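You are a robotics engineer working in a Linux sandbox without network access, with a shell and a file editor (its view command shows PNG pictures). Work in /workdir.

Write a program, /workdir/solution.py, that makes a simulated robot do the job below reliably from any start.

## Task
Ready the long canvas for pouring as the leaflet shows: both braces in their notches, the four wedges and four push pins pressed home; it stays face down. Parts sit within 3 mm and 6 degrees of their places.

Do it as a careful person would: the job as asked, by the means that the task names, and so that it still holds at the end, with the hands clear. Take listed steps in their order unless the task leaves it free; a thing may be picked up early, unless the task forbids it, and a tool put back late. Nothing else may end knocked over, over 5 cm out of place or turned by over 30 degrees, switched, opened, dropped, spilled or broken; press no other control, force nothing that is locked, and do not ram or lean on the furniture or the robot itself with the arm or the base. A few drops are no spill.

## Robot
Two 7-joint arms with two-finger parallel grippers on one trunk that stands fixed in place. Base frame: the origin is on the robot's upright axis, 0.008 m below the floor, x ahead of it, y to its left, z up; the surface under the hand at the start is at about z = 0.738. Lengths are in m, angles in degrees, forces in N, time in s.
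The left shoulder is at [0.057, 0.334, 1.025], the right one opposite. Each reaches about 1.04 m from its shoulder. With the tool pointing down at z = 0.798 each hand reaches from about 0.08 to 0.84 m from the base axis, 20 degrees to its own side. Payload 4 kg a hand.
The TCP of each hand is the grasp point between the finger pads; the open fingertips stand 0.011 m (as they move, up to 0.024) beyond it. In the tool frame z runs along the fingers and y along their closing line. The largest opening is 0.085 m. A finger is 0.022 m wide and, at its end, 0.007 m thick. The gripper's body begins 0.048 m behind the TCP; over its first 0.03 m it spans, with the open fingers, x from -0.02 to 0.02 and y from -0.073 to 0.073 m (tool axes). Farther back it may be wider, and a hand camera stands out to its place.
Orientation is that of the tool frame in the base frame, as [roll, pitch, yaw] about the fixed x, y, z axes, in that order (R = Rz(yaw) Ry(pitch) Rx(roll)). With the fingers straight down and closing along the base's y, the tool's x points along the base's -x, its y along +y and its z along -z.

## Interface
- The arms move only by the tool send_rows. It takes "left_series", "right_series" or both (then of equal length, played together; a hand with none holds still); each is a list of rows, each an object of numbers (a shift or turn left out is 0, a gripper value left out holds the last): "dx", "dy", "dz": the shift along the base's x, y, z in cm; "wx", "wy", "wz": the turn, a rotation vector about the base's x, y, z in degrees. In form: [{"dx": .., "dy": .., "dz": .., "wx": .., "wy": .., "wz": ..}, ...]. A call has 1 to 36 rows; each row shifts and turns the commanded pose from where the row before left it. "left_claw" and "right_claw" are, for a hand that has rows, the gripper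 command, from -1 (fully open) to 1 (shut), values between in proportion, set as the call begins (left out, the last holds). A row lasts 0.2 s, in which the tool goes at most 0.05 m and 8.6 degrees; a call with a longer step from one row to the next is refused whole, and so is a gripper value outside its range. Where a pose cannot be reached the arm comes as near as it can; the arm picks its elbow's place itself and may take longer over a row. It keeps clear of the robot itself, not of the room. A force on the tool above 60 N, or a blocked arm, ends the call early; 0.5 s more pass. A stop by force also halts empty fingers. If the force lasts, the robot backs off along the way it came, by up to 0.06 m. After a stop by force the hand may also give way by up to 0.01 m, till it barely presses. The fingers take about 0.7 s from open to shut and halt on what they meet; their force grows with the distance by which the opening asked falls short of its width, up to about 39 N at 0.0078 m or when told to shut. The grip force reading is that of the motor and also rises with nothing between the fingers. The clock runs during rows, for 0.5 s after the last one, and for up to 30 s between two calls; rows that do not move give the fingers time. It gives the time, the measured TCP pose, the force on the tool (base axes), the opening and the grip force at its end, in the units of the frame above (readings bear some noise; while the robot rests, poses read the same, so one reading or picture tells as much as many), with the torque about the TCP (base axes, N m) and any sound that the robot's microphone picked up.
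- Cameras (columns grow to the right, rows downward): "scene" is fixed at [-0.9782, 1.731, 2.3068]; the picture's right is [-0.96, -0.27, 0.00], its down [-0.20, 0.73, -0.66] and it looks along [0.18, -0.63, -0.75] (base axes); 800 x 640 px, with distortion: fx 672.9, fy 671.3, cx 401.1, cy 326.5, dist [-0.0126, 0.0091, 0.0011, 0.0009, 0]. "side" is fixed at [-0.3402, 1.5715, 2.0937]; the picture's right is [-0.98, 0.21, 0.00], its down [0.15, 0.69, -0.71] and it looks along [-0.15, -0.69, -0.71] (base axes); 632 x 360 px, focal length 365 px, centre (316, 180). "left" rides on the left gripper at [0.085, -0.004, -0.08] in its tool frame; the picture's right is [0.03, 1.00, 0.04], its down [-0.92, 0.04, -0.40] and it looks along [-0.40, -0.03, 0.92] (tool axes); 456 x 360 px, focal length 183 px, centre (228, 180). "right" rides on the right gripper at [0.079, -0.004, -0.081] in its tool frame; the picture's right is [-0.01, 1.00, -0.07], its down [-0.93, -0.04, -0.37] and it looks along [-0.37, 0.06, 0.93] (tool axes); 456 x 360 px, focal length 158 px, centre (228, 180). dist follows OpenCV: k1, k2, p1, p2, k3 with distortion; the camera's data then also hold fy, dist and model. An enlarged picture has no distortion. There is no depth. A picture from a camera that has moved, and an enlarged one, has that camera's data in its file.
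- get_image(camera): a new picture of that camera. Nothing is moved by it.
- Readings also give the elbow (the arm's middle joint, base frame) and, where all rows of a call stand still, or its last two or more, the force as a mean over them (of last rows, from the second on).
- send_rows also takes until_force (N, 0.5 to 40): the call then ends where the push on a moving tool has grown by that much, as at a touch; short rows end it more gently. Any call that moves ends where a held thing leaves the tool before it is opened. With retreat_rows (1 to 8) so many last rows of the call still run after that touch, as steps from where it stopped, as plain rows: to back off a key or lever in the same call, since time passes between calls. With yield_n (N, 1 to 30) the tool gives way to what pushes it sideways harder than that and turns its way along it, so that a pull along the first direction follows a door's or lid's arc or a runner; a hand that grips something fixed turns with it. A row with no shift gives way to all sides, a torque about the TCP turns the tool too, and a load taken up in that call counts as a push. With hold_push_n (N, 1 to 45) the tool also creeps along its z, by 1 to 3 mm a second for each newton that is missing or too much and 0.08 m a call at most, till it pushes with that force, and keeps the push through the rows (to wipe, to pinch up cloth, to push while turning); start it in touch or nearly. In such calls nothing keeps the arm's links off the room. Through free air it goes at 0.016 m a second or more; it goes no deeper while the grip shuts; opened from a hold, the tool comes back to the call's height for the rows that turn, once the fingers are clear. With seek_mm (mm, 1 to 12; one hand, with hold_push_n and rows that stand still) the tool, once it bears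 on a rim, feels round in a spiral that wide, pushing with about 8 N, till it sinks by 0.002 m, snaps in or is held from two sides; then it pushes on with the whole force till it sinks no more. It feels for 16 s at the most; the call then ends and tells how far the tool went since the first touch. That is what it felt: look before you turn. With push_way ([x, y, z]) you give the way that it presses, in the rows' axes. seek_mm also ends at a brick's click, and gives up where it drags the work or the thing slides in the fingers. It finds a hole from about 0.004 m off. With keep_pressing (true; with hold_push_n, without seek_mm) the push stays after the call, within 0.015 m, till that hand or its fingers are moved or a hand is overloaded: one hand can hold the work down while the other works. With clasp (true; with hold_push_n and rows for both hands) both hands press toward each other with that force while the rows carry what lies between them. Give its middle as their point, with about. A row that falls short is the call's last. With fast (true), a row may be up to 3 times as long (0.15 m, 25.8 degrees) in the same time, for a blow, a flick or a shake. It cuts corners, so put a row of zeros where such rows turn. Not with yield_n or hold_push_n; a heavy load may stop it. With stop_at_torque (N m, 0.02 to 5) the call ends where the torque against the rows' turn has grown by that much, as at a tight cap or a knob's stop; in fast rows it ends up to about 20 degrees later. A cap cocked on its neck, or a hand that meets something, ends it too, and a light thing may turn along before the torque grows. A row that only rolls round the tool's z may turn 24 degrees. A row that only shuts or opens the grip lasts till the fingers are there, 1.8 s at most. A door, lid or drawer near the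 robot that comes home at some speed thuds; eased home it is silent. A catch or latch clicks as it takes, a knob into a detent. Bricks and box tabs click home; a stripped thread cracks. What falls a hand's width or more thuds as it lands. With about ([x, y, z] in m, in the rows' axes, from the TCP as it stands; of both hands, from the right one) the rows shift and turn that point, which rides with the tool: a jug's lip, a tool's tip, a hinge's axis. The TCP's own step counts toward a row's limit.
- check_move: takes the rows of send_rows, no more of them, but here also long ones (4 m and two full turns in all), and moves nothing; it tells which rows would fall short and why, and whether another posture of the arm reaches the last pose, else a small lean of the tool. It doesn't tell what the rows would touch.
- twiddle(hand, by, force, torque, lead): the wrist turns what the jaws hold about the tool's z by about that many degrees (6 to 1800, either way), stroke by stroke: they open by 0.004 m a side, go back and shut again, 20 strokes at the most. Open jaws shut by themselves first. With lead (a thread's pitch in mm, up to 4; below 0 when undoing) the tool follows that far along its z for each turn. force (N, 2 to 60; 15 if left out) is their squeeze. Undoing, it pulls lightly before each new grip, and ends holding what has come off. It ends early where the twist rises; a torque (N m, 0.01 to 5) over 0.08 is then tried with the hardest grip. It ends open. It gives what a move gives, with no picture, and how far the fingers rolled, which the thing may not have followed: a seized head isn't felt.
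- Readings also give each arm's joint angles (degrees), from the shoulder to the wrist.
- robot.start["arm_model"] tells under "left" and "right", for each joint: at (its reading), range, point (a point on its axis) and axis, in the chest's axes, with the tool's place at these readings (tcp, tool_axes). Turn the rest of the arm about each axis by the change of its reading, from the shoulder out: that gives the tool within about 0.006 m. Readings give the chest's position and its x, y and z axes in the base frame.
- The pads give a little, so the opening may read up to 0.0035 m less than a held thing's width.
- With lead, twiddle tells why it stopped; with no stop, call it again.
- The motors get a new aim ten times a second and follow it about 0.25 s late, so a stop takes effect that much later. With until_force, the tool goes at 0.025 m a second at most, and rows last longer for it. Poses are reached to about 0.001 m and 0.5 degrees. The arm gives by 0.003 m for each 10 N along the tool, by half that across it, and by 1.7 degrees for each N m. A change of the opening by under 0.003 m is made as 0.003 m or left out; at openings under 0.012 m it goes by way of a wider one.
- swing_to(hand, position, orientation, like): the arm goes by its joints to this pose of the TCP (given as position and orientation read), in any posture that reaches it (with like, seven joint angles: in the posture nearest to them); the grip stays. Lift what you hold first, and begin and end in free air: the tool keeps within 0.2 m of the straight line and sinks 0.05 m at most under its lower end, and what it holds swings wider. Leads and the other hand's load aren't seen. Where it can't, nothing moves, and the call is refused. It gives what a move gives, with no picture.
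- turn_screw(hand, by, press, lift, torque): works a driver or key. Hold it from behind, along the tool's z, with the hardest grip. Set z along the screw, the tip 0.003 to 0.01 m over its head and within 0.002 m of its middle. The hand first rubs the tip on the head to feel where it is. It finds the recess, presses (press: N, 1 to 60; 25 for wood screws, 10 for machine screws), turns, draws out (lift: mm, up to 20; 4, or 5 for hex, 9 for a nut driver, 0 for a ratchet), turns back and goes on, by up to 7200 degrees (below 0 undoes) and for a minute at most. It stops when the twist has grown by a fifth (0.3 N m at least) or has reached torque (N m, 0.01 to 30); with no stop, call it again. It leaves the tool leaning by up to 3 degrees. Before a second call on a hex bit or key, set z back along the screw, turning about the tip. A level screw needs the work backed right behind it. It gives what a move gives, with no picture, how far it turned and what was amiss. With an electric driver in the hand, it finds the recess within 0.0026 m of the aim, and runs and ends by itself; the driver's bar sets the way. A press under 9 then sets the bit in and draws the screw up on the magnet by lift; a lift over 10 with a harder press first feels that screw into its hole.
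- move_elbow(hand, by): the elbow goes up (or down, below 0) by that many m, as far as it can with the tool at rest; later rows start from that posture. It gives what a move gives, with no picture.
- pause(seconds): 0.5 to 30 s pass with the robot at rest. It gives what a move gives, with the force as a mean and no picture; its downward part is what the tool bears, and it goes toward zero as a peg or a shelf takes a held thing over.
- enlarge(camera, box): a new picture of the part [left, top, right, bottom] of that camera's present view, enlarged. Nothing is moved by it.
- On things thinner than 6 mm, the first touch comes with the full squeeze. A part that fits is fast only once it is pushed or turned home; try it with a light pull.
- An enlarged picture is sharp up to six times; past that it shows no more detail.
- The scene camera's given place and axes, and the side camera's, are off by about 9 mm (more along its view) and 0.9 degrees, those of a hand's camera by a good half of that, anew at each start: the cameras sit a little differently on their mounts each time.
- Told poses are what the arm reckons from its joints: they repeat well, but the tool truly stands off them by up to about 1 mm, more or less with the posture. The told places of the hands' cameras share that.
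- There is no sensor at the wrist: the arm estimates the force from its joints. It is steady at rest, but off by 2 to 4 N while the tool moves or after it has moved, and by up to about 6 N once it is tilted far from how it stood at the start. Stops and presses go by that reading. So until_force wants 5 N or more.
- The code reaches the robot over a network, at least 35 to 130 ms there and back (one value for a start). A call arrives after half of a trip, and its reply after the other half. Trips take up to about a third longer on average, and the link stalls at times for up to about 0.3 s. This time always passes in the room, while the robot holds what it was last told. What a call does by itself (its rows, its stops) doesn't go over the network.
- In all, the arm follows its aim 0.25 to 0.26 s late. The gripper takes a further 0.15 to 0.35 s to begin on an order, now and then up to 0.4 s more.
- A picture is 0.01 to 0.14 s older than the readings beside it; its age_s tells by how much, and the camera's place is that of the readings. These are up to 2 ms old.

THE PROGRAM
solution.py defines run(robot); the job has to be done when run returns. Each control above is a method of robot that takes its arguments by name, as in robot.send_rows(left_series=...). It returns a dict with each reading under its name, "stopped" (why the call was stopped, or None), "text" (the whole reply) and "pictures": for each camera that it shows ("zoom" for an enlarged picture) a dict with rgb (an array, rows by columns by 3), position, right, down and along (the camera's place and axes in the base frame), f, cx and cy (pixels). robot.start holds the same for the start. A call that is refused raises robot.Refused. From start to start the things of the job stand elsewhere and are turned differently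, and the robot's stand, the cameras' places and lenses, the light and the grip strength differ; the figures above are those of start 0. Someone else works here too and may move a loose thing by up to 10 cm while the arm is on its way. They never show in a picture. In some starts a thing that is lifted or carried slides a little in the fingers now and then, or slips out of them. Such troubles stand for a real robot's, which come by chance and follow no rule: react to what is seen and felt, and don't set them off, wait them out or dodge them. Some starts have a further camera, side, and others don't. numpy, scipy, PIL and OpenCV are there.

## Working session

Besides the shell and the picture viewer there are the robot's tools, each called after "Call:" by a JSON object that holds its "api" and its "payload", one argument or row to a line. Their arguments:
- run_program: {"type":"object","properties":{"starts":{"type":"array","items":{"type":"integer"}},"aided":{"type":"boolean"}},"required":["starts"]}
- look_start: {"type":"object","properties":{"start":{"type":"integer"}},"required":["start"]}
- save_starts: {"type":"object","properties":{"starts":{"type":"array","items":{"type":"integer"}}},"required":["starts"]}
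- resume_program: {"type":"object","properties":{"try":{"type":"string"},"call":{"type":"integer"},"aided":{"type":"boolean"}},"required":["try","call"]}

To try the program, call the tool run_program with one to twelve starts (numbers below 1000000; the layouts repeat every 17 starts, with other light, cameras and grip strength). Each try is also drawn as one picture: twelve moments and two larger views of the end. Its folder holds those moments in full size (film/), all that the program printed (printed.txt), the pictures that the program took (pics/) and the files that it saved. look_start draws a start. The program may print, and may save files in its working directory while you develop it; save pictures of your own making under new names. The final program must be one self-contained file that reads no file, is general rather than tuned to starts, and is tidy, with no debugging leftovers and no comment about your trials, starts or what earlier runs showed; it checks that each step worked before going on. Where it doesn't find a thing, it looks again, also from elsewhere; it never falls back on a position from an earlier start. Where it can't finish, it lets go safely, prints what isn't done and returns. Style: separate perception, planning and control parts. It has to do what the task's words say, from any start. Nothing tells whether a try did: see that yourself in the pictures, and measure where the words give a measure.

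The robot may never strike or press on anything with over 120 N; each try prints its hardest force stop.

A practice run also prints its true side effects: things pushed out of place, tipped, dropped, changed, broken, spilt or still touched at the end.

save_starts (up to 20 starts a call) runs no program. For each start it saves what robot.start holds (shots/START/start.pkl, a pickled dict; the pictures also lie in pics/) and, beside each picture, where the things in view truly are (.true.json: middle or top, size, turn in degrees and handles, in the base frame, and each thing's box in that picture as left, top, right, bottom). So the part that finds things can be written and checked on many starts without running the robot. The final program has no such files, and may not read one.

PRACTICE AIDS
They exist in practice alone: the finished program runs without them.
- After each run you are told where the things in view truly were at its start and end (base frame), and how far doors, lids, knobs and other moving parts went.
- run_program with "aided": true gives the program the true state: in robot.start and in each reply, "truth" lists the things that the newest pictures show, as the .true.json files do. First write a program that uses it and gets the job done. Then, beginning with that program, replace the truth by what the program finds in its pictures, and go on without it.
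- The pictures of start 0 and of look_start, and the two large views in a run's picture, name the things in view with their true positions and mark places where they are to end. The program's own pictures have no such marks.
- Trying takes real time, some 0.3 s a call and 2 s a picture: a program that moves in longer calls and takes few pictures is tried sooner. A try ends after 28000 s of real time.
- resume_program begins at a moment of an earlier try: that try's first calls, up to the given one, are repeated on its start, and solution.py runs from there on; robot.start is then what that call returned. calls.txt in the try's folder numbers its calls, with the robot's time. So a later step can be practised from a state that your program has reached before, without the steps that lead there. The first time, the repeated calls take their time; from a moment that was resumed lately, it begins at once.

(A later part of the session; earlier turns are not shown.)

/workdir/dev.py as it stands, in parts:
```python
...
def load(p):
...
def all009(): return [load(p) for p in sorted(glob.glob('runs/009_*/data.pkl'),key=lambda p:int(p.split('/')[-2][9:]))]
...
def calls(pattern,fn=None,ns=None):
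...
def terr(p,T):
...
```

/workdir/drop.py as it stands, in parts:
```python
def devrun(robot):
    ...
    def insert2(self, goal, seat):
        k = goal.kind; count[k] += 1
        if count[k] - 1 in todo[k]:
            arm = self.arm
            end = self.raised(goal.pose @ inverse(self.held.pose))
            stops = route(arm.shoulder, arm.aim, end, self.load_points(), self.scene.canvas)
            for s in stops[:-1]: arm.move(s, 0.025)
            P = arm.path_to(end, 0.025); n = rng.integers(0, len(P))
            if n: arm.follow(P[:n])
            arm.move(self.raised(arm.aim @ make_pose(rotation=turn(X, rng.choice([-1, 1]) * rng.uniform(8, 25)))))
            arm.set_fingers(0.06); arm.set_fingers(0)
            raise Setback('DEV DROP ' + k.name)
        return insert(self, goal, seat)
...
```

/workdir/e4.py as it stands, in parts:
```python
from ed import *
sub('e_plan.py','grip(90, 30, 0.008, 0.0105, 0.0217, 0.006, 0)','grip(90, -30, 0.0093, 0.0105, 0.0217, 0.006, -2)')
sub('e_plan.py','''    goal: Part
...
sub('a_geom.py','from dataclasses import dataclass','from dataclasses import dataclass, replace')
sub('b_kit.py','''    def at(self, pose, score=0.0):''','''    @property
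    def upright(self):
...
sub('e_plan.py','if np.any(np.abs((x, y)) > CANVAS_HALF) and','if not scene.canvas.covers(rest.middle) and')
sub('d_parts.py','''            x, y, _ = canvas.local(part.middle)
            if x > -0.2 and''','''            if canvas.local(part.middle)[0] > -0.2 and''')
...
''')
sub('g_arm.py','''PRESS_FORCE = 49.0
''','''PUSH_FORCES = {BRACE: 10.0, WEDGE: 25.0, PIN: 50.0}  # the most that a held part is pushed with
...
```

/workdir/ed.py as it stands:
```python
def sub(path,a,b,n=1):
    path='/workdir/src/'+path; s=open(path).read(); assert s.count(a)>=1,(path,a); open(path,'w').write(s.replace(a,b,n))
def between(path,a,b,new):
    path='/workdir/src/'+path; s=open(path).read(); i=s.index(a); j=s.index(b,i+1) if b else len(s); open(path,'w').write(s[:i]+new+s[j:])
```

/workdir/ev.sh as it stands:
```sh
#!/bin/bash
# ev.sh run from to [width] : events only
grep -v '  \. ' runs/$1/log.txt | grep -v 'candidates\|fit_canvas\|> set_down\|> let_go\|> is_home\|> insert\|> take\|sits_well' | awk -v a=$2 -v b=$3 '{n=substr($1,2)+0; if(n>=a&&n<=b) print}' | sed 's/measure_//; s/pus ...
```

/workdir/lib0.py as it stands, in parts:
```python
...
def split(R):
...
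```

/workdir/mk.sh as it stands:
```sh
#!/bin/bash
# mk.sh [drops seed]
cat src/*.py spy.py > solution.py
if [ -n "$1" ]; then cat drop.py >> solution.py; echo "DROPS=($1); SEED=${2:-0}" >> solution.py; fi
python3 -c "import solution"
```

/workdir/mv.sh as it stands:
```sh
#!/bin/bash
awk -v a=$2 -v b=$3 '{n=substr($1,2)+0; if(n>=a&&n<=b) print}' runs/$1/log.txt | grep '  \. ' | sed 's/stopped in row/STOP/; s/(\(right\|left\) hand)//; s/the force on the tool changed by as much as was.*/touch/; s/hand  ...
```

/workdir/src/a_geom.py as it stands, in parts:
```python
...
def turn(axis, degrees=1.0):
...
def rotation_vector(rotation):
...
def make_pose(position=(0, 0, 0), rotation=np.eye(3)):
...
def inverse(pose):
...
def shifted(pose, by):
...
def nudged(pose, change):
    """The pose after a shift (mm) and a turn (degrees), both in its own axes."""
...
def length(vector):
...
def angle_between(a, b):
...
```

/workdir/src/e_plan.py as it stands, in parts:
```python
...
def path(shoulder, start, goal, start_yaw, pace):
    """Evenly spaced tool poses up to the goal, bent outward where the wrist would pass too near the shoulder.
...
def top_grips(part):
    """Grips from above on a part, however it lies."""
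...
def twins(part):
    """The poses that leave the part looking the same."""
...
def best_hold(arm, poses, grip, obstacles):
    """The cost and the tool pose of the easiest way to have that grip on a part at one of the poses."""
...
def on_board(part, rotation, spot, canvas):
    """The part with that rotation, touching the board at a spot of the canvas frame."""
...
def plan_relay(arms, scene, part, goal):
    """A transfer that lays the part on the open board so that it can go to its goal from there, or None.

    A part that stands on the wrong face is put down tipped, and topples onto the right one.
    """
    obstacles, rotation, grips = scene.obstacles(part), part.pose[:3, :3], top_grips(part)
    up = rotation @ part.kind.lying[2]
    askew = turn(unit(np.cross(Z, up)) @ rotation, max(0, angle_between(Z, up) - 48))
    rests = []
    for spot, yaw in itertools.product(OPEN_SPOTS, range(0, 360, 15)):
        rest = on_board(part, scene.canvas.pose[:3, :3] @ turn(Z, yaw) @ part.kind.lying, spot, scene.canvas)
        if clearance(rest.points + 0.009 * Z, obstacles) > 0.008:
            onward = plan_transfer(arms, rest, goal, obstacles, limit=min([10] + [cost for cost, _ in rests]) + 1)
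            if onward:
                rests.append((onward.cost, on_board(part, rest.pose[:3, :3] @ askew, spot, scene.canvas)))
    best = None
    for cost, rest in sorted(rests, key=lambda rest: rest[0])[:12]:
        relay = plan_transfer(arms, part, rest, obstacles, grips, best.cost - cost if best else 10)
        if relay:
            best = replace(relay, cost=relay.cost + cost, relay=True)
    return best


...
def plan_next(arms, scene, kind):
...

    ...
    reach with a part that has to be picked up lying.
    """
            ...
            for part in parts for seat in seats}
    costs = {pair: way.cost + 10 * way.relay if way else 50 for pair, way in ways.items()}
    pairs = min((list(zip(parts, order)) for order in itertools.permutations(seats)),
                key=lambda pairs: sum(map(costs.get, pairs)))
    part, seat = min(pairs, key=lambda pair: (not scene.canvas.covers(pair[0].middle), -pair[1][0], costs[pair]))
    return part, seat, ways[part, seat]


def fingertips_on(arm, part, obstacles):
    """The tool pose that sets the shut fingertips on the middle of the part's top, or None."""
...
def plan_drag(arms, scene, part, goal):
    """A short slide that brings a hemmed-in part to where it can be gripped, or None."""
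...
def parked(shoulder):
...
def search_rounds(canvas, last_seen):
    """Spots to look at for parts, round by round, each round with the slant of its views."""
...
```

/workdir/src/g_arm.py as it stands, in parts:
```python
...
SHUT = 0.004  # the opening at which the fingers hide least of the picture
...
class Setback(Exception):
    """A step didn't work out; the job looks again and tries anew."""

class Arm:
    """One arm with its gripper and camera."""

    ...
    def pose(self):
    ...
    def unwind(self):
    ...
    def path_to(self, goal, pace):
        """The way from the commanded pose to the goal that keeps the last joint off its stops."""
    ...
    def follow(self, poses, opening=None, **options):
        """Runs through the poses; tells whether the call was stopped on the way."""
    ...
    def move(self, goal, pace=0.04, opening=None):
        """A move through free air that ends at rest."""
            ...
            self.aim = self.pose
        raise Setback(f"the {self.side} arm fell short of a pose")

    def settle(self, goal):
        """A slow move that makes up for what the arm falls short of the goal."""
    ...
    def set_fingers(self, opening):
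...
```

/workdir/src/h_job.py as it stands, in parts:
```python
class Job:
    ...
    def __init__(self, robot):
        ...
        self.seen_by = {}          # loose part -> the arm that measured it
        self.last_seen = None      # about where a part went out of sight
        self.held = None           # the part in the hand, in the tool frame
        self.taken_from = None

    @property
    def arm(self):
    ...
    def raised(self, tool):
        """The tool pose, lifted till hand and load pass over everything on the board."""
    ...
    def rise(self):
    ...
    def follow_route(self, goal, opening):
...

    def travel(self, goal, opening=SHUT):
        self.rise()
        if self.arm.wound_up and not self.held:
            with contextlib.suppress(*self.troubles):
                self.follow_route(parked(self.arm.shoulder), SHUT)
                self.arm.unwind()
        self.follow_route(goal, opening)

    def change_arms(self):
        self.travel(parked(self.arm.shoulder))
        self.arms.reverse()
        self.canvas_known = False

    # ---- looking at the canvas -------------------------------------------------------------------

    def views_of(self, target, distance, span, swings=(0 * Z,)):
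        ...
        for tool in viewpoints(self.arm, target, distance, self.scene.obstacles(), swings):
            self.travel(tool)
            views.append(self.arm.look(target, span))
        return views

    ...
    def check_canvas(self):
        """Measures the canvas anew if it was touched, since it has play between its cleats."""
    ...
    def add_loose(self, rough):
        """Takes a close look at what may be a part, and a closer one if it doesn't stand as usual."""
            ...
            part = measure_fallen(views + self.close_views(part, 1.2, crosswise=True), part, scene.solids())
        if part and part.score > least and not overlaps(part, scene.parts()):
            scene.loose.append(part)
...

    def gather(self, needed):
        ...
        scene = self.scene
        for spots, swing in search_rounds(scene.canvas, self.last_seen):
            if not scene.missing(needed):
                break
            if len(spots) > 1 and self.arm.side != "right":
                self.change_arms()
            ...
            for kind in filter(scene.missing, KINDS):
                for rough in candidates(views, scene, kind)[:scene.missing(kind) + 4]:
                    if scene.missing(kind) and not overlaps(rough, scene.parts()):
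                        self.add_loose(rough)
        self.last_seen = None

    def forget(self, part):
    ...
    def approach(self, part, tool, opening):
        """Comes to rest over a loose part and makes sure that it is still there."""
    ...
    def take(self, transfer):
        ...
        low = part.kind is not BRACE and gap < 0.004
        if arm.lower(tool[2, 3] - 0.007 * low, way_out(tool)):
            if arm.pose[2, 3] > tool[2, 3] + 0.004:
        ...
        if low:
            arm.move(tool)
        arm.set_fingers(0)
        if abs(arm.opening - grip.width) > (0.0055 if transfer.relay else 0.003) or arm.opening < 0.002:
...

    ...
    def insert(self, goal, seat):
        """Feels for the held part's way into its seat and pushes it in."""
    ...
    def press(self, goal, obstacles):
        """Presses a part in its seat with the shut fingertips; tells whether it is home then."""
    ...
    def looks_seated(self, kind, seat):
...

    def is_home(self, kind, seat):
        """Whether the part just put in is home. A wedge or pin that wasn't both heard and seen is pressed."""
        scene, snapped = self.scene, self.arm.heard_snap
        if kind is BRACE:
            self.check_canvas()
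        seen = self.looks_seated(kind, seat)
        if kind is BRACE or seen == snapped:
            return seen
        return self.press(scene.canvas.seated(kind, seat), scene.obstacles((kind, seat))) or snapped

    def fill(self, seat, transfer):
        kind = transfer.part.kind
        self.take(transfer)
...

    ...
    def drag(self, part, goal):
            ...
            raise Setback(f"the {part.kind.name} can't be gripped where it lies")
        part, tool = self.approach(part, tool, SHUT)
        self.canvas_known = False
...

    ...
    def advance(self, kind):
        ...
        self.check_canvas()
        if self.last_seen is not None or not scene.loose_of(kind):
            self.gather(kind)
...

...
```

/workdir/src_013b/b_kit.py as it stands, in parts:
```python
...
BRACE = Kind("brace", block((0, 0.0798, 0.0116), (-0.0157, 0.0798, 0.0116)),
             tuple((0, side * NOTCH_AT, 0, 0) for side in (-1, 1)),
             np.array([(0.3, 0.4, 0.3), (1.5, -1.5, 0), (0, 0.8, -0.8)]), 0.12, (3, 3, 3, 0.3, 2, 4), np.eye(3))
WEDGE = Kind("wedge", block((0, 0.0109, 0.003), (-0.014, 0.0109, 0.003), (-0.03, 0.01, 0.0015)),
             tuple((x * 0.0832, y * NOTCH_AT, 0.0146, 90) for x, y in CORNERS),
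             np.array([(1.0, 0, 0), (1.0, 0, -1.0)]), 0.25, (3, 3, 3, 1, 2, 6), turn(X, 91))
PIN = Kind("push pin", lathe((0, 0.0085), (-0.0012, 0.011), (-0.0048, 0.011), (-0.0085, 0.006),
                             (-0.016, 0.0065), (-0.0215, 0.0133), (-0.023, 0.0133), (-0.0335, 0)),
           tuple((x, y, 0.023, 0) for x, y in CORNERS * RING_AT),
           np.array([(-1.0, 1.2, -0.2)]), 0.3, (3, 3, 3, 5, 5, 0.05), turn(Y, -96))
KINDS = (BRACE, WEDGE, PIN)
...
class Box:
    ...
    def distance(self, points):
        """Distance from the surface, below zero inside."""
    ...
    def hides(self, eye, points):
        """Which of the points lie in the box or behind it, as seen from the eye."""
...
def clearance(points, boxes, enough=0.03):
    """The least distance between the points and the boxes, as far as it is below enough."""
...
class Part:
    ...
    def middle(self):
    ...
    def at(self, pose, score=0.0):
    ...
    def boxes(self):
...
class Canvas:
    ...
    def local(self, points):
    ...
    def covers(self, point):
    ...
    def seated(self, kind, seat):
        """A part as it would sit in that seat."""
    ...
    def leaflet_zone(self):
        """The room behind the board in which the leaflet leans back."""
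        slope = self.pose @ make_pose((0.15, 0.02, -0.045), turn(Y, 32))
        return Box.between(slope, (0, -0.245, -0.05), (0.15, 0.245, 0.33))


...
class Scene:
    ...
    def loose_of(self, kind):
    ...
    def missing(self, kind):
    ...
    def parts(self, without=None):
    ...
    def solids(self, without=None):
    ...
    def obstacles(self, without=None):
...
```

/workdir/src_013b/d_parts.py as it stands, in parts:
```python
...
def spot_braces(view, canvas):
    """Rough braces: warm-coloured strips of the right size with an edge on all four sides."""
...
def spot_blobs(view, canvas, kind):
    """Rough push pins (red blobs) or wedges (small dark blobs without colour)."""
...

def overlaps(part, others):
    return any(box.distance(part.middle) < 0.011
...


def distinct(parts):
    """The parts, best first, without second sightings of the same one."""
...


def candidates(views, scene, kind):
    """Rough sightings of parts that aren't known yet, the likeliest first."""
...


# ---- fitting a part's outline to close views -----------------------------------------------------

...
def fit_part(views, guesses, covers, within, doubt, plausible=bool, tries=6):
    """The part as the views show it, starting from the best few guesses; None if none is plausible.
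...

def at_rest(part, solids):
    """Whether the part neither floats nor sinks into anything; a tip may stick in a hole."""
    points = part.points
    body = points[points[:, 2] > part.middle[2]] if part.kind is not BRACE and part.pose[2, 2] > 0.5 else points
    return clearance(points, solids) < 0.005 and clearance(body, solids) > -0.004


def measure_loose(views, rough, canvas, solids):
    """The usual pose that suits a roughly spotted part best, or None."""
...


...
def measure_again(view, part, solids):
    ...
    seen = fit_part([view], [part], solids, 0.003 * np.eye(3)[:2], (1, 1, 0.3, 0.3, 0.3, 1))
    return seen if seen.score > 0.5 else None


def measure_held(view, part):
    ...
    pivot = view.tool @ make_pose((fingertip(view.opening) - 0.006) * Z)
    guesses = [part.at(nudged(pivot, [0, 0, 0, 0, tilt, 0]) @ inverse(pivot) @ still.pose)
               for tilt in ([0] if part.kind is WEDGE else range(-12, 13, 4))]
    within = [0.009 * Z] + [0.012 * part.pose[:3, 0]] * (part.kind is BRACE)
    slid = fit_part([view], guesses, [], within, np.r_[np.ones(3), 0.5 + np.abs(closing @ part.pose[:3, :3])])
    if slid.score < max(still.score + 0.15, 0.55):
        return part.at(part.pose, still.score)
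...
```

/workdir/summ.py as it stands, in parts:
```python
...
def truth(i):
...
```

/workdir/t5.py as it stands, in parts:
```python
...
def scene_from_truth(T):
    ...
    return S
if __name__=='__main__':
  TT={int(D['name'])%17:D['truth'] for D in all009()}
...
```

View /workdir/v/a.png

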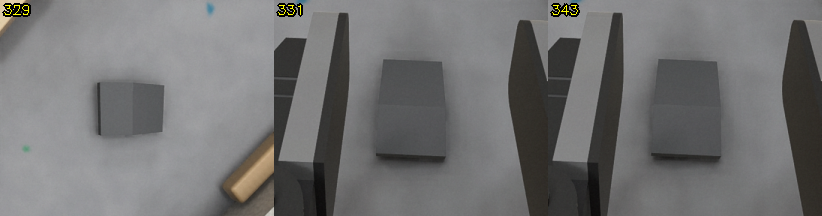

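```bash
cd /workdir && grep -n '> press' runs/015_start1[26]/log.txt; for r in 015_start16 015_start12; do n=$(grep '> press' runs/$r/log.txt | head -1 | sed 's/\[\([0-9]*\).*/\1/'); ./mv.sh $r $((n-16)) $((n+25)) 170 | cut -d' ' -f1,5-17,25- | awk 'NR<=11||NR>12' | sed 's/ q .*\] / /' | head -30; ./ev.sh $r $((n-20)) $((n+1)); done; cat t11.py; ./mv.sh 015_start14 216 223 | cut -d' ' -f1,5-
```

```text
runs/015_start12/log.txt:394:[391] > press
runs/015_start12/log.txt:478:[467] > press
runs/015_start16/log.txt:508:[495] > press
[479] [0.4296 -0.1918 0.806] [179.6 21.7 1.9] F [0.2 1.0 4.2] w 0.0216 q STOP 14 : touch
[480] [0.4299 -0.1917 0.8054] [179.5 21.6 1.9] F [0.8 0.2 6.5] w 0.0216 q 
[481] [0.4299 -0.1918 0.8049] [179.6 21.6 1.9] F [1.0 0.3 9.2] w 0.0216 q 
[482] [0.4296 -0.1917 0.8049] [179.6 21.5 1.9] F [1.6 -0.6 11.8] w 0.0216 q 
[483] [0.4293 -0.1916 0.8032] [179.6 21.6 1.9] F [0.8 -0.5 14.0] w 0.0216 q 
[484] [0.4294 -0.1915 0.8032] [179.5 21.7 1.9] F [0.3 -1.6 17.0] w 0.0216 q 
[485] [0.4295 -0.1918 0.8031] [179.9 21.9 2.1] F [0.7 -0.8 21.3] w 0.0216 q 
[486] [0.4296 -0.1917 0.803] [179.9 22.0 2.1] F [0.2 -1.1 25.8] w 0.0216 q 
[487] [0.4294 -0.1916 0.803] [179.4 21.8 1.9] F [-0.3 -1.6 30.2] w 0.0216 q 
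[488] [0.4293 -0.1916 0.8031] [179.4 21.6 1.8] F [-0.6 1.7 7.4] w 0.0216 q 
[489] [0.4292 -0.1914 0.8027] [179.4 21.6 1.8] F [-1.1 2.7 4.0] w 0.0341 q 
[491] [0.4289 -0.1916 0.8413] [179.4 21.6 1.9] F [-1.2 -0.6 2.0] w 0.0341 
[492] [0.3569 -0.2507 0.8712] [-163.0 -5.9 20.1] F [-2.4 0.3 1.5] w 0.0039 q 
[494] [0.3346 -0.1942 0.8745] [163.2 -5.8 23.9] F [-1.0 -1.2 1.5] w 0.0039 
[496] [0.4118 -0.1923 0.8384] [179.8 -0.1 -87.7] F [-1.7 -0.2 3.5] w 0.0 
[497] [0.4113 -0.1926 0.8284] [179.8 -0.1 -87.7] F [0.0 -0.1 2.9] w 0.0 
[498] [0.4122 -0.1923 0.8123] [180.0 0.0 -87.7] F [-1.6 -0.3 3.2] w 0.0 STOP 11 : touch
[499] [0.4117 -0.1924 0.8121] [-179.9 0.0 -87.7] F [-0.7 -0.4 6.5] w 0.0 
[500] [0.4119 -0.1924 0.812] [-179.8 0.1 -87.7] F [-1.4 0.4 9.0] w 0.0 
[501] [0.4123 -0.1924 0.8119] [-179.8 0.1 -87.7] F [-1.3 -0.9 13.6] w 0.0 
[502] [0.4115 -0.1924 0.8119] [-179.7 0.1 -87.7] F [-1.5 -1.2 18.6] w 0.0 
[503] [0.4118 -0.1924 0.8119] [180.0 0.2 -87.7] F [-1.8 -0.5 20.4] w 0.0 
[504] [0.4118 -0.1924 0.8118] [-179.9 0.1 -87.7] F [-2.1 -1.5 25.1] w 0.0 
[505] [0.4117 -0.1924 0.8118] [-179.9 0.1 -87.7] F [-2.0 -1.1 27.5] w 0.0 
[506] [0.4123 -0.1925 0.8118] [-179.7 0.1 -87.7] F [-1.3 -1.8 31.4] w 0.0 
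[507] [0.4123 -0.1924 0.8118] [-180.0 0.1 -87.8] F [-1.4 -2.4 35.4] w 0.0 
[508] [0.4118 -0.1923 0.8117] [-179.9 -0.2 -87.8] F [-1.7 -1.7 38.9] w 0.0 
[509] [0.4133 -0.1922 0.8117] [-179.8 0.1 -87.8] F [-0.8 -0.2 41.3] w 0.0 
[510] [0.4117 -0.1925 0.8116] [-179.9 0.1 -87.8] F [-1.9 -0.7 46.3] w 0.0 
[511] [0.4117 -0.1925 0.8115] [-179.9 0.1 -87.8] F [-2.4 -1.1 48.8] w 0.0 
[477] held <wedge [ 0.4087 -0.1923 0.828 ] yaw -88.0 tilt 8.5 s 0.60 err [-1.3 0.7 -1. ] tyaw 92.0 ttilt 1>
[479] > push_down
[495] seated <wedge [ 0.4086 -0.1915 0.7746] yaw 90.8 tilt 3.9 s 0.62 err [-2.4 1.5 0.6] tyaw 92.0 ttilt 9>
[495] > press
[375] [0.4151 -0.1869 0.8034] [179.9 30.1 -7.1] F [0.4 -0.8 0.3] w 0.0208 STOP 13 : touch
[376] [0.415 -0.187 0.8029] [-180.0 30.1 -7.1] F [0.9 0.9 3.0] w 0.0208 
[377] [0.415 -0.187 0.803] [180.0 30.0 -7.1] F [0.7 -0.7 6.7] w 0.0208 
[378] [0.415 -0.187 0.8029] [180.0 30.1 -7.0] F [0.0 -1.0 11.1] w 0.0208 
[379] [0.4151 -0.187 0.8029] [180.0 30.1 -7.0] F [-0.5 -1.3 13.5] w 0.0208 
[380] [0.415 -0.187 0.8028] [-179.9 30.0 -7.0] F [0.5 -0.9 17.8] w 0.0208 
[381] [0.415 -0.187 0.8028] [-179.9 30.1 -7.0] F [-0.2 -1.3 22.2] w 0.0208 
[382] [0.4151 -0.1871 0.8028] [-179.9 30.1 -6.9] F [-0.9 0.1 24.3] w 0.0208 
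[383] [0.4152 -0.187 0.8027] [180.0 30.2 -6.9] F [-0.1 -1.8 29.0] w 0.0208 
[384] [0.4152 -0.1869 0.8034] [180.0 30.3 -7.0] F [-0.1 -1.0 1.8] w 0.0208 
[385] [0.4154 -0.1879 0.8025] [-180.0 30.3 -6.5] F [0.1 -1.1 -0.1] w 0.0323 
[387] [0.4147 -0.1875 0.8438] [-180.0 30.3 -6.5] F [-0.3 -0.1 -1.8] w 0.0323 
[388] [0.342 -0.2406 0.8822] [-162.8 -5.6 22.5] F [1.4 0.1 0.2] w 0.0033 
[390] [0.3171 -0.1834 0.8799] [163.0 -5.8 26.0] F [0.4 0.7 -0.9] w 0.0033 
[392] [0.3946 -0.1853 0.8422] [-179.9 -0.1 -96.9] F [0.1 -1.6 -0.5] w 0.0 
[393] [0.3938 -0.1852 0.8321] [-179.9 -0.1 -96.9] F [-0.1 -0.3 0.6] w 0.0 
[394] [0.3939 -0.1851 0.8322] [-179.9 -0.1 -96.9] F [-0.1 -0.3 0.6] w 0.0 
[395] [0.3947 -0.1842 0.8154] [-179.9 -0.1 -96.9] F [0.0 -0.2 0.3] w 0.0 STOP 11 : touch
[396] [0.3948 -0.1842 0.8156] [-179.9 -0.1 -96.9] F [0.0 -0.2 0.4] w 0.0 
[397] [0.3947 -0.1849 0.8424] [-179.9 0.0 -96.9] F [0.4 0.3 -1.0] w 0.0 
[398] [0.3112 -0.4008 0.882] [179.8 -0.7 -15.0] F [0.6 0.1 -0.1] w 0.004 
[400] [0.3531 -0.1187 0.8752] [179.9 -5.9 36.0] F [0.8 -1.0 0.4] w 0.004 
[402] [0.4958 -0.1259 0.8754] [179.7 -6.2 25.3] F [0.6 0.2 -1.9] w 0.004 
[404] [0.451 -0.4194 0.8756] [-179.9 -6.0 -12.1] F [0.7 0.6 1.1] w 0.004 
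[406] [0.5238 -0.0187 0.8413] [-179.4 -0.1 -15.7] F [-0.4 -1.1 -1.6] w 0.0347 
[408] [0.5238 -0.0191 0.7968] [-179.4 -0.1 -15.6] F [-0.1 -0.5 0.4] w 0.0347 
[409] [0.5239 -0.0184 0.7718] [-179.5 0.0 -15.7] F [-0.7 -0.8 5.4] w 0.0353 
[410] [0.5241 -0.0194 0.7749] [-179.4 -0.1 -15.6] F [-0.2 -0.2 -1.0] w 0.0347 
[411] [0.5242 -0.0195 0.7759] [-179.4 -0.1 -15.6] F [-0.3 0.3 -0.2] w 0.0208 
[412] [0.5236 -0.0193 0.8443] [-179.4 -0.1 -15.6] F [0.2 -0.5 0.1] w 0.0208 
[372] held <wedge [ 0.395 -0.1853 0.8324] yaw -96.9 tilt 0.1 s 0.47 err [-0. -0.3 -0.6] tyaw 82.0 ttilt 2>
[375] > push_down
[391] seated <wedge [ 0.3936 -0.1844 0.7784] yaw 81.9 tilt 1.4 s 0.74 err [-0.4 -0.4 0.4] tyaw 82.0 ttilt 0>
[391] > press
# re-run logged fits; print score and error stats: pattern fn kind
from dev import *
from multiprocessing import Pool
import collections
pat,fn,kind=sys.argv[1:4]
def one(d):
    rows=[]
    for e in calls(d[5:],fn):
        g=e['args'][1]
        if kind not in g.kind.name or ('012_start16' in d and e['n']>560) or (e['fn']=='measure_fallen' and fn!='measure_fallen'): continue
        t0=time.time(); p=globals()[e['fn']](*e['args']); err,t=terr(p or g,e['truth'])
        rows.append(((e['fn'][8:],g.kind.name[-5:],bool(length(err)<12),bool(t and t['tilt']<30)),(round(p.score,2) if p else 0,round(length(err[:2]),1),err[2],time.time()-t0,e['run'],e['n'])))
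    return rows
S=collections.defaultdict(list)
for k,v in sum(Pool(2).map(one,sorted(glob.glob('runs/'+pat))),[]): S[k].append(v)
for k in sorted(S):
    v=sorted(S[k]); A=np.array([x[:4] for x in v])
    print(' '.join(map(str,(*k,len(v),*([x[:1]+x[4:] for x in v[:2]] if k[2] else [x[:1]+x[4:] for x in v[-2:]]),*(('xy',np.percentile(A[:,1],[50,90,100]).round(1),'z',np.percentile(A[:,2],[0,50,100]).round(1)) if k[2] else ()),'%.1fs'%A[:,3].mean()))).replace("'",'').replace(',',''))
[216] [0.1707 -0.5599 0.9447] [-170.1 -7.7 -56.3] F [0.4 -1.0 -0.2] w 0.004 q [-102 -2 -22 130 -17 49 35] 
[218] [0.2811 -0.4904 0.9424] [-174.9 -19.0 -115.6] F [-0.5 -0.6 -1.1] w 0.004 q [-123 -26 -83 129 -12 45 -68] 
[220] [0.2755 -0.5736 0.9715] [176.4 3.7 -114.6] F [-0.8 -1.1 0.1] w 0.004 q [-175 -35 -91 108 -34 80 -20] right : row 4 (row 4: joint 1 at its end ; short by 0.013 m and 3.0 degre
[221] [0.2756 -0.5735 0.9718] [176.4 3.7 -114.6] F [-0.9 -1.1 0.2] w 0.004 q [-175 -35 -91 108 -34 80 -20] right : row 1
[222] [0.2755 -0.5735 0.9718] [176.4 3.7 -114.6] F [-0.7 -1.1 0.1] w 0.004 q [-175 -35 -91 108 -34 80 -20] right : row 1 (row 1: joint 1 at its end ; short by 0.012 m and 4.0 degre
[223] [0.2755 -0.5735 0.9717] [176.4 3.7 -114.6] F [-0.7 -1.1 0.1] w 0.004 q [-175 -35 -91 108 -34 80 -20] right : row 1
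```

```bash
cd /workdir && sed -n 1,60p dev.py | grep -n 'def ' ; cat > t13.py <<'E'
from dev import *
R={}
for pat in ('014','015'):
  for d in sorted(glob.glob('runs/'+pat+'*')):
    for e in pickle.load(open(d+'/log.pkl','rb')):
        if e['fn']=='measure_seated':
            g,o=e['args'][1],e['out']; K={k.name:k for k in KINDS}[g[1]]
            G,O=Part(K,g[2],g[3]),Part(K,o[2],o[3]); off=(O.middle-G.middle)*1e3
            R.setdefault(g[1],[]).append((length(off[:2]),off[2],angle_between(O.pose[:3,2],G.pose[:3,2]),o[4]))
np.set_printoptions(precision=2,suppress=True)
for k,v in R.items(): print(k,len(v)); print(np.percentile(v,[0,50,90,97,100],axis=0).T)
L=[e for e in pickle.load(open('runs/015_start16/log.pkl','rb')) if e['fn']=='truth'][-1]
print([(t['name'][-5:],t['tilt']) for t in L['truth']])
for e in calls('015*','measure_again'):
    v,p,s=e['args']
    if not p.upright:
        r=fit_part([v],[p],s,0.003*np.eye(3)[:2],(1,1,.3,.3,.3,1)); q=p.at(shifted(p.pose,(0.012,0.012,0)))
        print(p.kind.name[-3:],'%.2f/%.2f'%(r.score,fit_part([v],[q],s,0.003*np.eye(3)[:2],(1,1,.3,.3,.3,1)).score),end='; ')
E
python3 t13.py
```

```text
5:def mkview(d): v=View.__new__(View); v.__dict__.update(d); return v
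6:def load(p):
11:def all009(): return [load(p) for p in sorted(glob.glob('runs/009_*/data.pkl'),key=lambda p:int(p.split('/')[-2][9:]))]
12:def bgr(v,mask=False):
16:def draw(v,parts,covers=(),up=1,crop=None):
25:def unpk(o,d):
38:def calls(pattern,fn=None,ns=None):
44:def centre(p): return apply(p.pose,(0,0,p.shape[-1,0,2]/2))
45:def terr(p,T):
50:def picmap(d):
brace 31
[[ 0.02  0.49  1.28  1.97  2.35]
 [-0.93  0.25  0.87  1.15  1.29]
 [ 0.05  0.8   1.38  1.44  1.62]
 [ 0.86  0.89  0.9   0.9   0.9 ]]
wedge 59
[[ 0.08  0.57  1.09  1.55  2.73]
 [-2.07 -0.38  0.36  0.67  1.27]
 [ 0.11  1.74  2.89  3.5   4.62]
 [ 0.62  0.73  0.77  0.78  0.79]]
push pin 53
[[ 0.07  0.38  0.87  1.32  1.44]
 [-1.84 -0.47  0.25  0.47  1.37]
 [ 0.02  0.45  1.93  2.98  3.82]
 [ 0.8   0.88  0.9   0.9   0.9 ]]
[('brace', 180), ('brace', 0), ('wedge', 8), ('h pin', 0), ('wedge', 0), ('h pin', 0), ('wedge', 0), ('h pin', 0), ('wedge', 0), ('h pin', 2), ('anvas', 0)]
ace 0.87/0.69; dge 0.83/0.02; dge 0.84/0.04; pin 0.81/0.16; pin 0.82/0.25; pin 0.79/0.20; pin 0.79/0.06; dge 0.81/0.11; dge 0.68/0.15; dge 0.73/0.07; dge 0.67/0.12; dge 0.83/0.12; dge 0.76/0.05; dge 0.83/0.02; dge 0.84/0.23; dge 0.84/0.13; dge 0.80/0.03; dge 0.85/0.04; dge 0.76/0.21; pin 0.82/0.02; pin 0.75/0.16; pin 0.88/0.06; pin 0.81/0.12; pin 0.74/0.14; pin 0.74/0.11; ace 0.85/0.76; ace 0.90/0.77; dge 0.85/0.08; dge 0.75/0.18; dge 0.74/0.08; dge 0.76/0.17; dge 0.76/0.27; pin 0.79/0.06; pin 0.79/0.20; pin 0.87/0.01; pin 0.77/0.16; pin 0.78/0.09; dge 0.82/0.18; dge 0.43/0.15; dge 0.45/0.15; dge 0.45/0.15; dge 0.45/0.09; dge 0.44/0.11; 
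```

```bash
cd /workdir && cat > t14.py <<'E'
from dev import *
np.set_printoptions(precision=1,suppress=True)
n=0; A=[]
for pat in sys.argv[1:]:
  for d in sorted(glob.glob('runs/'+pat+'*')):
    for e in pickle.load(open(d+'/log.pkl','rb')):
        if e['fn']=='measure_again' and e['out'] and e['out'][1]=='brace': A.append(e['out'][4])
        if e['fn']=='measure_held':
            g,o=e['args'][1],e['out']; K={k.name:k for k in KINDS}[g[1]]; n+=1
            G,O=Part(K,g[2],g[3]),Part(K,o[2],o[3]); off=(O.middle-G.middle)*1e3
            err,t=terr(G,e['truth']) if e['truth'] else (np.zeros(3),None)
            if length(off)>.01 or length(err)>3.5: print(d[5:],e['n'],g[1],'moved',off,rotation_vector(O.pose[:3,:3]@G.pose[:3,:3].T),'s%.2f'%o[4],'prior err',err,t and t['tilt'])
print(n,sorted(np.round(A,2))[:5])
E
python3 t14.py 011 013 014 015 | cut -c1-150 | tail -40
```

```text
011_start7 316 push pin moved [ 0.3 -0.1 -0.1] [-0.2  0.   0. ] s0.80 prior err [ 0.7  0.1 -1.4] 0
011_start7 350 push pin moved [ 0.3 -0.   0. ] [-0.  -0.3  0. ] s0.80 prior err [ 0.2 -0.3 -1.1] 1
011_start7 385 push pin moved [-0.1 -0.3  0.1] [-0.  -0.5  0. ] s0.80 prior err [ 1.  -0.5 -1.3] 0
011_start7 424 push pin moved [-0.3  0.1 -0.2] [0.  0.6 0. ] s0.80 prior err [ 0.9 -0.9 -1.6] 1
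011_start8 89 brace moved [-0.6  1.   1.8] [ 0.2  3.7 -0.4] s0.75 prior err [ 1.5 -0.5 -0.3] 1
011_start8 118 brace moved [0.  1.1 1.5] [ 0.2  3.6 -0.4] s0.75 prior err [ 1.6 -0.4  0.6] 1
011_start8 127 brace moved [ 0. -0. -0.] [ 0.1  0.8 -0. ] s0.75 prior err [1.  1.2 1.8] 2
011_start8 157 wedge moved [-0.9 -0.3  0.1] [ 0.4 -0.   0. ] s0.67 prior err [ 0.6 -0.1 -1.3] 1
011_start8 183 wedge moved [-0.6  0.4  2.8] [0.4 0.  0. ] s0.57 prior err [ 0.9  0.8 -1.7] 2
011_start8 188 wedge moved [-0.3  0.3 -0.2] [0.3 0.  0. ] s0.57 prior err [-0.   0.8  0.6] 2
011_start8 196 wedge moved [ 0.1 -1.2 -2.5] [-3.6  0.2  0. ] s0.67 prior err [-0.   1.4  0.7] 2
011_start8 222 wedge moved [-0.7 -0.7 -0.7] [-1.5  0.1  0. ] s0.70 prior err [ 0.8  0.1 -1.6] 1
011_start8 227 wedge moved [ 0.1  0.1 -0.1] [ 0.2 -0.   0. ] s0.67 prior err [ 0.2 -0.3 -2.2] 0
011_start8 232 wedge moved [-0.4 -0.  -0. ] [0.1 0.  0. ] s0.67 prior err [ 1.  -0.7 -1.8] 0
011_start8 264 wedge moved [-0.5  0.4  2.9] [0.5 0.  0. ] s0.51 prior err [ 1.3  0.5 -2.5] 1
011_start8 289 push pin moved [-0.9  0.7 -0.4] [-0.2  0.5  0. ] s0.81 prior err [ 1.   0.4 -1.8] 0
011_start8 321 push pin moved [-0.5  0.3 -0.9] [-0.4  0.7  0. ] s0.82 prior err [ 0.4 -0.  -2.2] 0
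011_start8 356 push pin moved [-0.1  0.4 -0.2] [-0.   0.2  0. ] s0.81 prior err [ 0.1 -0.1 -2.2] 1
011_start8 393 push pin moved [-0.6  0.6 -0.4] [0.1 0.6 0. ] s0.81 prior err [ 0.4 -0.5 -1.3] 0
011_start8 430 push pin moved [-0.4  0.3  0. ] [-0.1  0.3 -0. ] s0.80 prior err [ 0.4 -0.6 -1.9] 2
011_start9 103 brace moved [1.1 1.1 2.1] [ 0.2  3.4 -0.4] s0.75 prior err [-1.   0.7  0.8] 5
011_start9 110 brace moved [ 0.1 -0.2  0.1] [0.1 0.8 0.1] s0.77 prior err [-0.3  1.5  3. ] 3
011_start9 137 brace moved [0.1 0.9 0.9] [-0.1 -1.2 -0.2] s0.77 prior err [-0.1 -0.2  0.9] 0
011_start9 165 wedge moved [-0.3  0.7  2.6] [ 0.4 -0.   0. ] s0.67 prior err [-0.4  0.  -0.3] 1
011_start9 193 wedge moved [ 0.5  1.  -6.1] [ 1.5 -0.3  0. ] s0.49 prior err [-0.1  0.4  0.6] 2
011_start9 220 wedge moved [-0.4  0.  -5.7] [ 0.5 -0.5  0.1] s0.51 prior err [-0.2 -0.1  0.5] 1
011_start9 262 wedge moved [-0.5 -0.4  2.8] [-0.  -0.1 -0. ] s0.67 prior err [-0.6  0.2 -0.6] 2
011_start9 291 push pin moved [0.3 0.6 0.4] [ 0.  -0.6 -0. ] s0.78 prior err [-1.4  0.2 -0.1] 1
011_start9 324 push pin moved [0.3 0.4 0.2] [ 0.  -0.3  0. ] s0.78 prior err [-1.8  0.7 -0.4] 1
011_start9 358 push pin moved [-0.6  0.5  0.2] [-0.1  0.2  0. ] s0.79 prior err [-0.1  0.2  0.8] 0
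011_start9 396 push pin moved [-0.1  0.5  0.3] [-0.3  0.1  0. ] s0.76 prior err [-1.1  0.2  0.7] 1
011_start9 401 push pin moved [-0.1 -0.1  0.2] [-0.4  0.3  0. ] s0.76 prior err [-0.5  0.7  1. ] 1
011_start9 406 push pin moved [0.3 0.4 0.3] [-0.  -0.2 -0. ] s0.76 prior err [-1.3 -0.2  1.1] 1
013_start13 506 push pin moved [0. 0. 0.] [0. 0. 0.] s0.77 prior err [-1.2 -0.5 -3.3] 2
013_start7 106 brace moved [-2.3  0.2 -3.6] [ 0.1 -1.8 -0. ] s0.81 prior err [ 2.7 -0.6  0. ] 0
013_start7 434 push pin moved [0. 0. 0.] [0. 0. 0.] s0.77 prior err [-0.2 -1.1 -4. ] 1
013_start7 628 push pin moved [0. 0. 0.] [0. 0. 0.] s0.76 prior err [-0.7 -1.3 -3.9] 1
014_start104 309 push pin moved [ 0.8  0.6 -4.8] [-1.4  2.2  0. ] s0.80 prior err [0. 0. 0.] None
015_start16 477 wedge moved [-2.4 -0.1 -3.3] [-0.   8.7 -0.1] s0.60 prior err [1.1 0.8 2.2] 1
359 [0.77, 0.81, 0.81, 0.81, 0.81]
```

```bash
cd /workdir && cat > /tmp/e.py <<'E'
import sys; sys.path.insert(0,'/workdir')
from ed import *
between('d_parts.py','def overlaps(','def distinct','''def overlaps(part, others, margin=0.011):
    return any(box.distance(part.middle) < margin
               for other in others if other.kind is part.kind for box in other.boxes())


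''')
between('d_parts.py','def candidates(','# ---- fitting','''def candidates(views, scene, kind, expected=None):
    """Rough sightings of parts that may not be known yet, the likeliest first."""
    canvas, found = scene.canvas, []
    for view in views:
        for part in spot_braces(view, canvas) if kind is BRACE else spot_blobs(view, canvas, kind):
            if canvas.local(part.middle)[0] > -0.2 and not overlaps(part, scene.loose):
                on_leaflet = canvas.leaflet_zone().hides(view.pose[:3, 3], part.middle[None])[0]
                unlikely = canvas.covers(part.middle) if expected is None else length(part.middle - expected) / 0.1
                part.score -= 0.5 * on_leaflet + 0.15 * unlikely + 0.2 * overlaps(part, scene.parts())
                part.sight = view.pose[:3, 3] - part.middle
                found.append(part)
    return distinct(found)


''')
between('d_parts.py','def at_rest(','def measure_loose','''def at_rest(part, solids):
    """Whether the part neither floats nor sinks into anything; a tip may stick in a hole."""
    points = part.points
    body = points[points[:, 2] > part.middle[2]] if part.kind is not BRACE and part.pose[2, 2] > 0.5 else points
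    return clearance(points, solids) < 0.005 and clearance(np.r_[body, (body + part.middle) / 2], solids) > -0.004


''')
sub('d_parts.py','return seen if seen.score > 0.5 else None','return seen if seen.score > (0.62 if part.kind is BRACE else 0.48 if part.upright else 0.33) else None')
sub('d_parts.py','''    guesses = [part.at(nudged(pivot, [0, 0, 0, 0, tilt, 0]) @ inverse(pivot) @ still.pose)
               for tilt in ([0] if part.kind is WEDGE else range(-12, 13, 4))]
''','''    tilts, swivel = ([0], 0.02) if part.kind is WEDGE else (range(-12, 13, 4), 1)  # a wedge's tilt hardly shows
    guesses = [part.at(nudged(pivot, [0, 0, 0, 0, tilt, 0]) @ inverse(pivot) @ still.pose) for tilt in tilts]
''')
sub('d_parts.py','''    slid = fit_part([view], guesses, [], within, np.r_[np.ones(3), 0.5 + np.abs(closing @ part.pose[:3, :3])])
''','''    doubt = np.r_[np.ones(3), swivel * (0.5 + np.abs(closing @ part.pose[:3, :3]))]
    slid = fit_part([view], guesses, [], within, doubt)
''')
sub('g_arm.py','''class Arm:''','''class FellShort(Setback):
    """The arm didn't reach a pose."""


class Arm:''')
sub('g_arm.py','raise Setback(f"the {self.side} arm fell short','raise FellShort(f"the {self.side} arm fell short')
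between('h_job.py','    def travel(self','    def change_arms','''    def travel(self, goal, opening=SHUT):
        """Goes over the work to the goal. An empty arm that winds up on the way unwinds at its side."""
        self.rise()
        try:
            self.follow_route(goal, opening)
        except FellShort:
            if self.held or not self.arm.wound_up:
                raise
        if self.arm.wound_up and not self.held:
            with contextlib.suppress(*self.troubles):
                self.follow_route(parked(self.arm.shoulder), SHUT)
                self.arm.unwind()
            self.follow_route(goal, opening)

''')
sub('h_job.py','''            self.travel(tool)
            views.append(''','''            with contextlib.suppress(FellShort):
                self.travel(tool)
                views.append(''')
sub('h_job.py','not overlaps(part, scene.parts()):','not overlaps(part, scene.parts(), 0.002):')
sub('h_job.py','''                for rough in candidates(views, scene, kind)[:scene.missing(kind) + 4]:
                    if scene.missing(kind) and not overlaps(rough, scene.parts()):
                        self.add_loose(rough)
        self.last_seen = None
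''','''                for rough in candidates(views, scene, kind, self.last_seen)[:scene.missing(kind) + 4]:
                    if scene.missing(kind) and not overlaps(rough, scene.loose):
                        self.add_loose(rough)
            self.last_seen = None
''')
sub('h_job.py','''        for spots, swing in search_rounds(scene.canvas, self.last_seen):
            if not scene.missing(needed):
                break
''','''        for spots, swing in search_rounds(scene.canvas, self.last_seen):
''')
sub('h_job.py','''            self.last_seen = None

    def forget''','''            self.last_seen = None
            if not scene.missing(needed):
                break

    def forget''')
sub('h_job.py','if self.last_seen is not None or not scene.loose_of(kind):','if scene.missing(kind) and (self.last_seen is not None or not scene.loose_of(kind)):')
sub('h_job.py','0.007 * low, way_out','0.012 * low, way_out')
sub('h_job.py','''            arm.move(tool)
''','''            arm.move(shifted(tool, min(0, 0.0013 - gap) * Z))
''')
sub('h_job.py','self.approach(part, tool, SHUT)','self.approach(part, tool, 0)')
between('h_job.py','    def is_home(self','    def fill(self','''    def is_home(self, kind, seat):
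        """Whether the part just put in is home. A wedge or pin has to snap in; in doubt it is pressed."""
        scene, snapped = self.scene, self.arm.heard_snap
        if kind is BRACE:
            self.check_canvas()
        seen = self.looks_seated(kind, seat)
        if kind is BRACE or seen == snapped:
            return seen
        pressed = self.press(scene.canvas.seated(kind, seat), scene.obstacles((kind, seat)))
        return snapped or pressed and self.arm.heard_snap

''')
sub('e_plan.py','''    obstacles, rotation, grips = scene.obstacles(part), part.pose[:3, :3], top_grips(part)
''','''    obstacles, rotation = scene.obstacles(part), part.pose[:3, :3]
    grips = [grip for grip in top_grips(part)
             if any(best_hold(arm, twins(part), grip, obstacles)[0] < np.inf for arm in arms)]
    if not grips:
        return None
''')
sub('e_plan.py','''    costs = {pair: way.cost + 10 * way.relay if way else 50 for pair, way in ways.items()}
''','''    costs = {pair: way.cost + 10 * way.relay if way else 50 + 50 * pair[1][0] for pair, way in ways.items()}
''')
sub('e_plan.py','''    part, seat = min(pairs, key=lambda pair: (not scene.canvas.covers(pair[0].middle), -pair[1][0], costs[pair]))
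''','''    part, seat = min(pairs, key=lambda pair: (
        not scene.canvas.covers(pair[0].middle), ways[pair] is None, -pair[1][0], costs[pair]))
''')
E
python3 /tmp/e.py; cat > t15.py <<'E'
from t5 import *
import json
np.set_printoptions(precision=3,suppress=True)
seen=set()
for d in sorted(glob.glob('runs/01[135]*')):
    i=int(d.split('start')[1])%17
    if i in seen or not os.path.exists(d+'/film.png'): continue
for f in sorted(glob.glob('shots/*/pics/*.true.json')):
    i=int(f.split('/')[1])%17
    T=json.load(open(f)); T=T if isinstance(T,list) else T.get('things',T)
    L=[t for t in T if 'canvas leaflet'==t['name']]; C=[t for t in truth(i) if 'blank' in t['name']]
    if L and C and i not in seen:
        seen.add(i); l,c=L[0],C[0]; R=turn(Z,c['yaw']+90)
        print(i,(np.array(l['centre'])-c['centre'])@R,l['yaw']-c['yaw'],{k:v for k,v in l.items() if k in('size','tilt','foot_top_z')})
E
sed -i '1i import os' t15.py; python3 t15.py
```

```text
0 [0.276 0.019 0.097] 4.0 {'size': [0.403, 0.185, 0.254], 'tilt': 0, 'foot_top_z': [0.738, 0.992]}
1 [0.267 0.009 0.107] 1.0 {'size': [0.435, 0.199, 0.275], 'tilt': 0, 'foot_top_z': [0.722, 0.996]}
14 [0.285 0.022 0.097] -6.0 {'size': [0.402, 0.184, 0.254], 'tilt': 0, 'foot_top_z': [0.731, 0.985]}
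12 [0.268 0.021 0.099] -3.0 {'size': [0.408, 0.187, 0.257], 'tilt': 0, 'foot_top_z': [0.733, 0.991]}
16 [0.268 0.022 0.106] 0.0 {'size': [0.435, 0.199, 0.275], 'tilt': 0, 'foot_top_z': [0.729, 1.004]}
2 [0.284 0.011 0.093] -3.0 {'size': [0.391, 0.179, 0.247], 'tilt': 0, 'foot_top_z': [0.738, 0.985]}
4 [0.281 0.026 0.101] -4.0 {'size': [0.411, 0.188, 0.259], 'tilt': 0, 'foot_top_z': [0.721, 0.981]}
5 [0.288 0.006 0.108] 2.0 {'size': [0.435, 0.199, 0.275], 'tilt': 0, 'foot_top_z': [0.729, 1.004]}
6 [0.273 0.013 0.099] 0.0 {'size': [0.412, 0.189, 0.26], 'tilt': 0, 'foot_top_z': [0.739, 0.999]}
7 [ 0.276 -0.004  0.1  ] -2.0 {'size': [0.41, 0.188, 0.259], 'tilt': 0, 'foot_top_z': [0.729, 0.988]}
9 [0.283 0.019 0.101] 6.0 {'size': [0.413, 0.189, 0.261], 'tilt': 0, 'foot_top_z': [0.734, 0.995]}
```

```bash
cd /workdir && python3 - <<'E'
from ed import *
sub('b_kit.py','make_pose((0.15, 0.02, -0.045), turn(Y, 32))','make_pose((0.166, 0.02, -0.045), turn(Y, 32))')
E
cat > t16.py <<'E'
# share of random lying places (near the carry ways) from which a part can be taken
from t5 import *
from multiprocessing import Pool
TT={int(D['name'])%17:D['truth'] for D in all009()}
def one(i):
    out=[];t0=time.time(); rng=np.random.default_rng(i)
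    for kind in (WEDGE,PIN):
        S=scene_from_truth(TT.get(i) or truth(i))
        for k in KINDS[:KINDS.index(kind)]:
            S.loose=[p for p in S.loose if p.kind is not k]; S.filled+=[(k,s) for s in k.seats]
        for n in range(6):
            p=S.loose_of(kind)[rng.integers(4)]; old=p.pose.copy(); c=S.canvas.local(p.middle)[:2]
            while True:
                spot=c+rng.normal(0,0.035,2); q=on_board(p,turn(Z,rng.uniform(0,360))@kind.lying,spot,S.canvas); sol=S.solids(p)
                ok=[dz for dz in (-.0157,0,.0157) if clearance(q.points+(dz*S.canvas.scale+.0005)*Z,sol)>0 and clearance((q.middle*(1,1,0)+(q.points[:,2].min()+dz*S.canvas.scale)*Z)[None],sol)<.001]
                if ok: break
            p.pose=shifted(q.pose,ok[0]*S.canvas.scale*Z); ob=S.obstacles(p)
            c=min(g.cost+best_hold(a,twins(p),g,ob)[0] for g in top_grips(p) for a in arms)
            out.append('%.0f'%c if c<9 else '%s(%.2f,%.2f,%d)'%('drag' if any(fingertips_on(a,p,ob) is not None for a in arms) and plan_drag(arms,S,p,S.canvas.seated(kind,kind.seats[0])) is not None else 'NONE',*spot,ok[0]*1e3))
            p.pose=old
        out.append('|')
    return ' '.join([str(i),*out,'%.0fs'%(time.time()-t0)]).replace('0.','.')
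if __name__=='__main__':
    for s in Pool(2).imap(one,range(17)): print(s,flush=True)
E
timeout 570 python3 t16.py
```

```text
0 0 0 0 1 1 0 | 0 0 0 0 0 0 | 3s
1 2 2 0 0 0 0 | 0 0 2 0 3 2 | 3s
2 0 2 0 0 0 0 | 0 0 0 2 0 0 | 4s
3 1 0 0 0 0 1 | 0 2 1 2 0 0 | 3s
4 0 0 2 0 1 2 | 0 0 0 0 0 0 | 3s
5 2 2 0 0 0 0 | 0 0 2 2 1 0 | 4s
6 0 0 2 0 0 0 | 0 0 0 0 0 0 | 3s
7 0 1 0 0 0 0 | 0 0 3 0 0 0 | 3s
8 2 0 0 0 0 0 | 0 2 0 0 0 0 | 4s
9 0 2 0 0 0 0 | 3 0 0 2 2 0 | 3s
10 0 0 2 3 0 0 | 2 1 0 2 2 0 | 3s
11 0 0 0 0 0 1 | 3 1 2 3 0 0 | 3s
12 2 0 0 0 0 2 | 0 0 2 2 0 0 | 4s
13 0 0 2 0 0 0 | 0 0 0 0 0 5 | 3s
14 0 2 2 0 0 0 | 0 0 0 2 0 1 | 3s
15 0 0 0 0 0 0 | 0 1 2 0 0 2 | 3s
16 drag(.04,.39,0) 2 4 0 0 0 | 1 0 3 0 0 2 | 10s
```

```bash
cd /workdir && python3 - <<'E'
s=open('drop.py').read()
a=s.index("            P = arm.path_to"); b=s.index("            arm.set_fingers(0.06)")
s=s.replace("            for s in stops[:-1]: arm.move(s, 0.025)\n","            mode = rng.choice(['start', 'mid', 'seat'], p=[.4, .35, .25])\n            for s in stops[:-1] * (mode != 'start'): arm.move(s, 0.025)\n")
a=s.index("            P = arm.path_to"); b=s.index("            arm.set_fingers(0.06)")
s=s[:a]+'''            P = arm.path_to(end, 0.025); n = {'start': 0, 'mid': rng.integers(0, len(P)), 'seat': len(P)}[mode]
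            if n: arm.follow(P[:n])
            if mode == 'seat': arm.settle(shifted(goal.pose @ inverse(self.held.pose), 0.022 * Z))
            else: arm.move(self.raised(arm.aim @ make_pose(rotation=turn(X, rng.choice([-1, 1]) * rng.uniform(3, 16)))))
'''+s[b:]
s=s.replace("'DEV DROP ' + k.name","'DEV DROP ' + k.name + ' ' + mode").replace("stops[:-1] * (mode != 'start')","stops[:-1] * int(mode != 'start')")
open('drop.py','w').write(s)
E
./mk.sh 1,2,2 7
```

```text
(no output)
```

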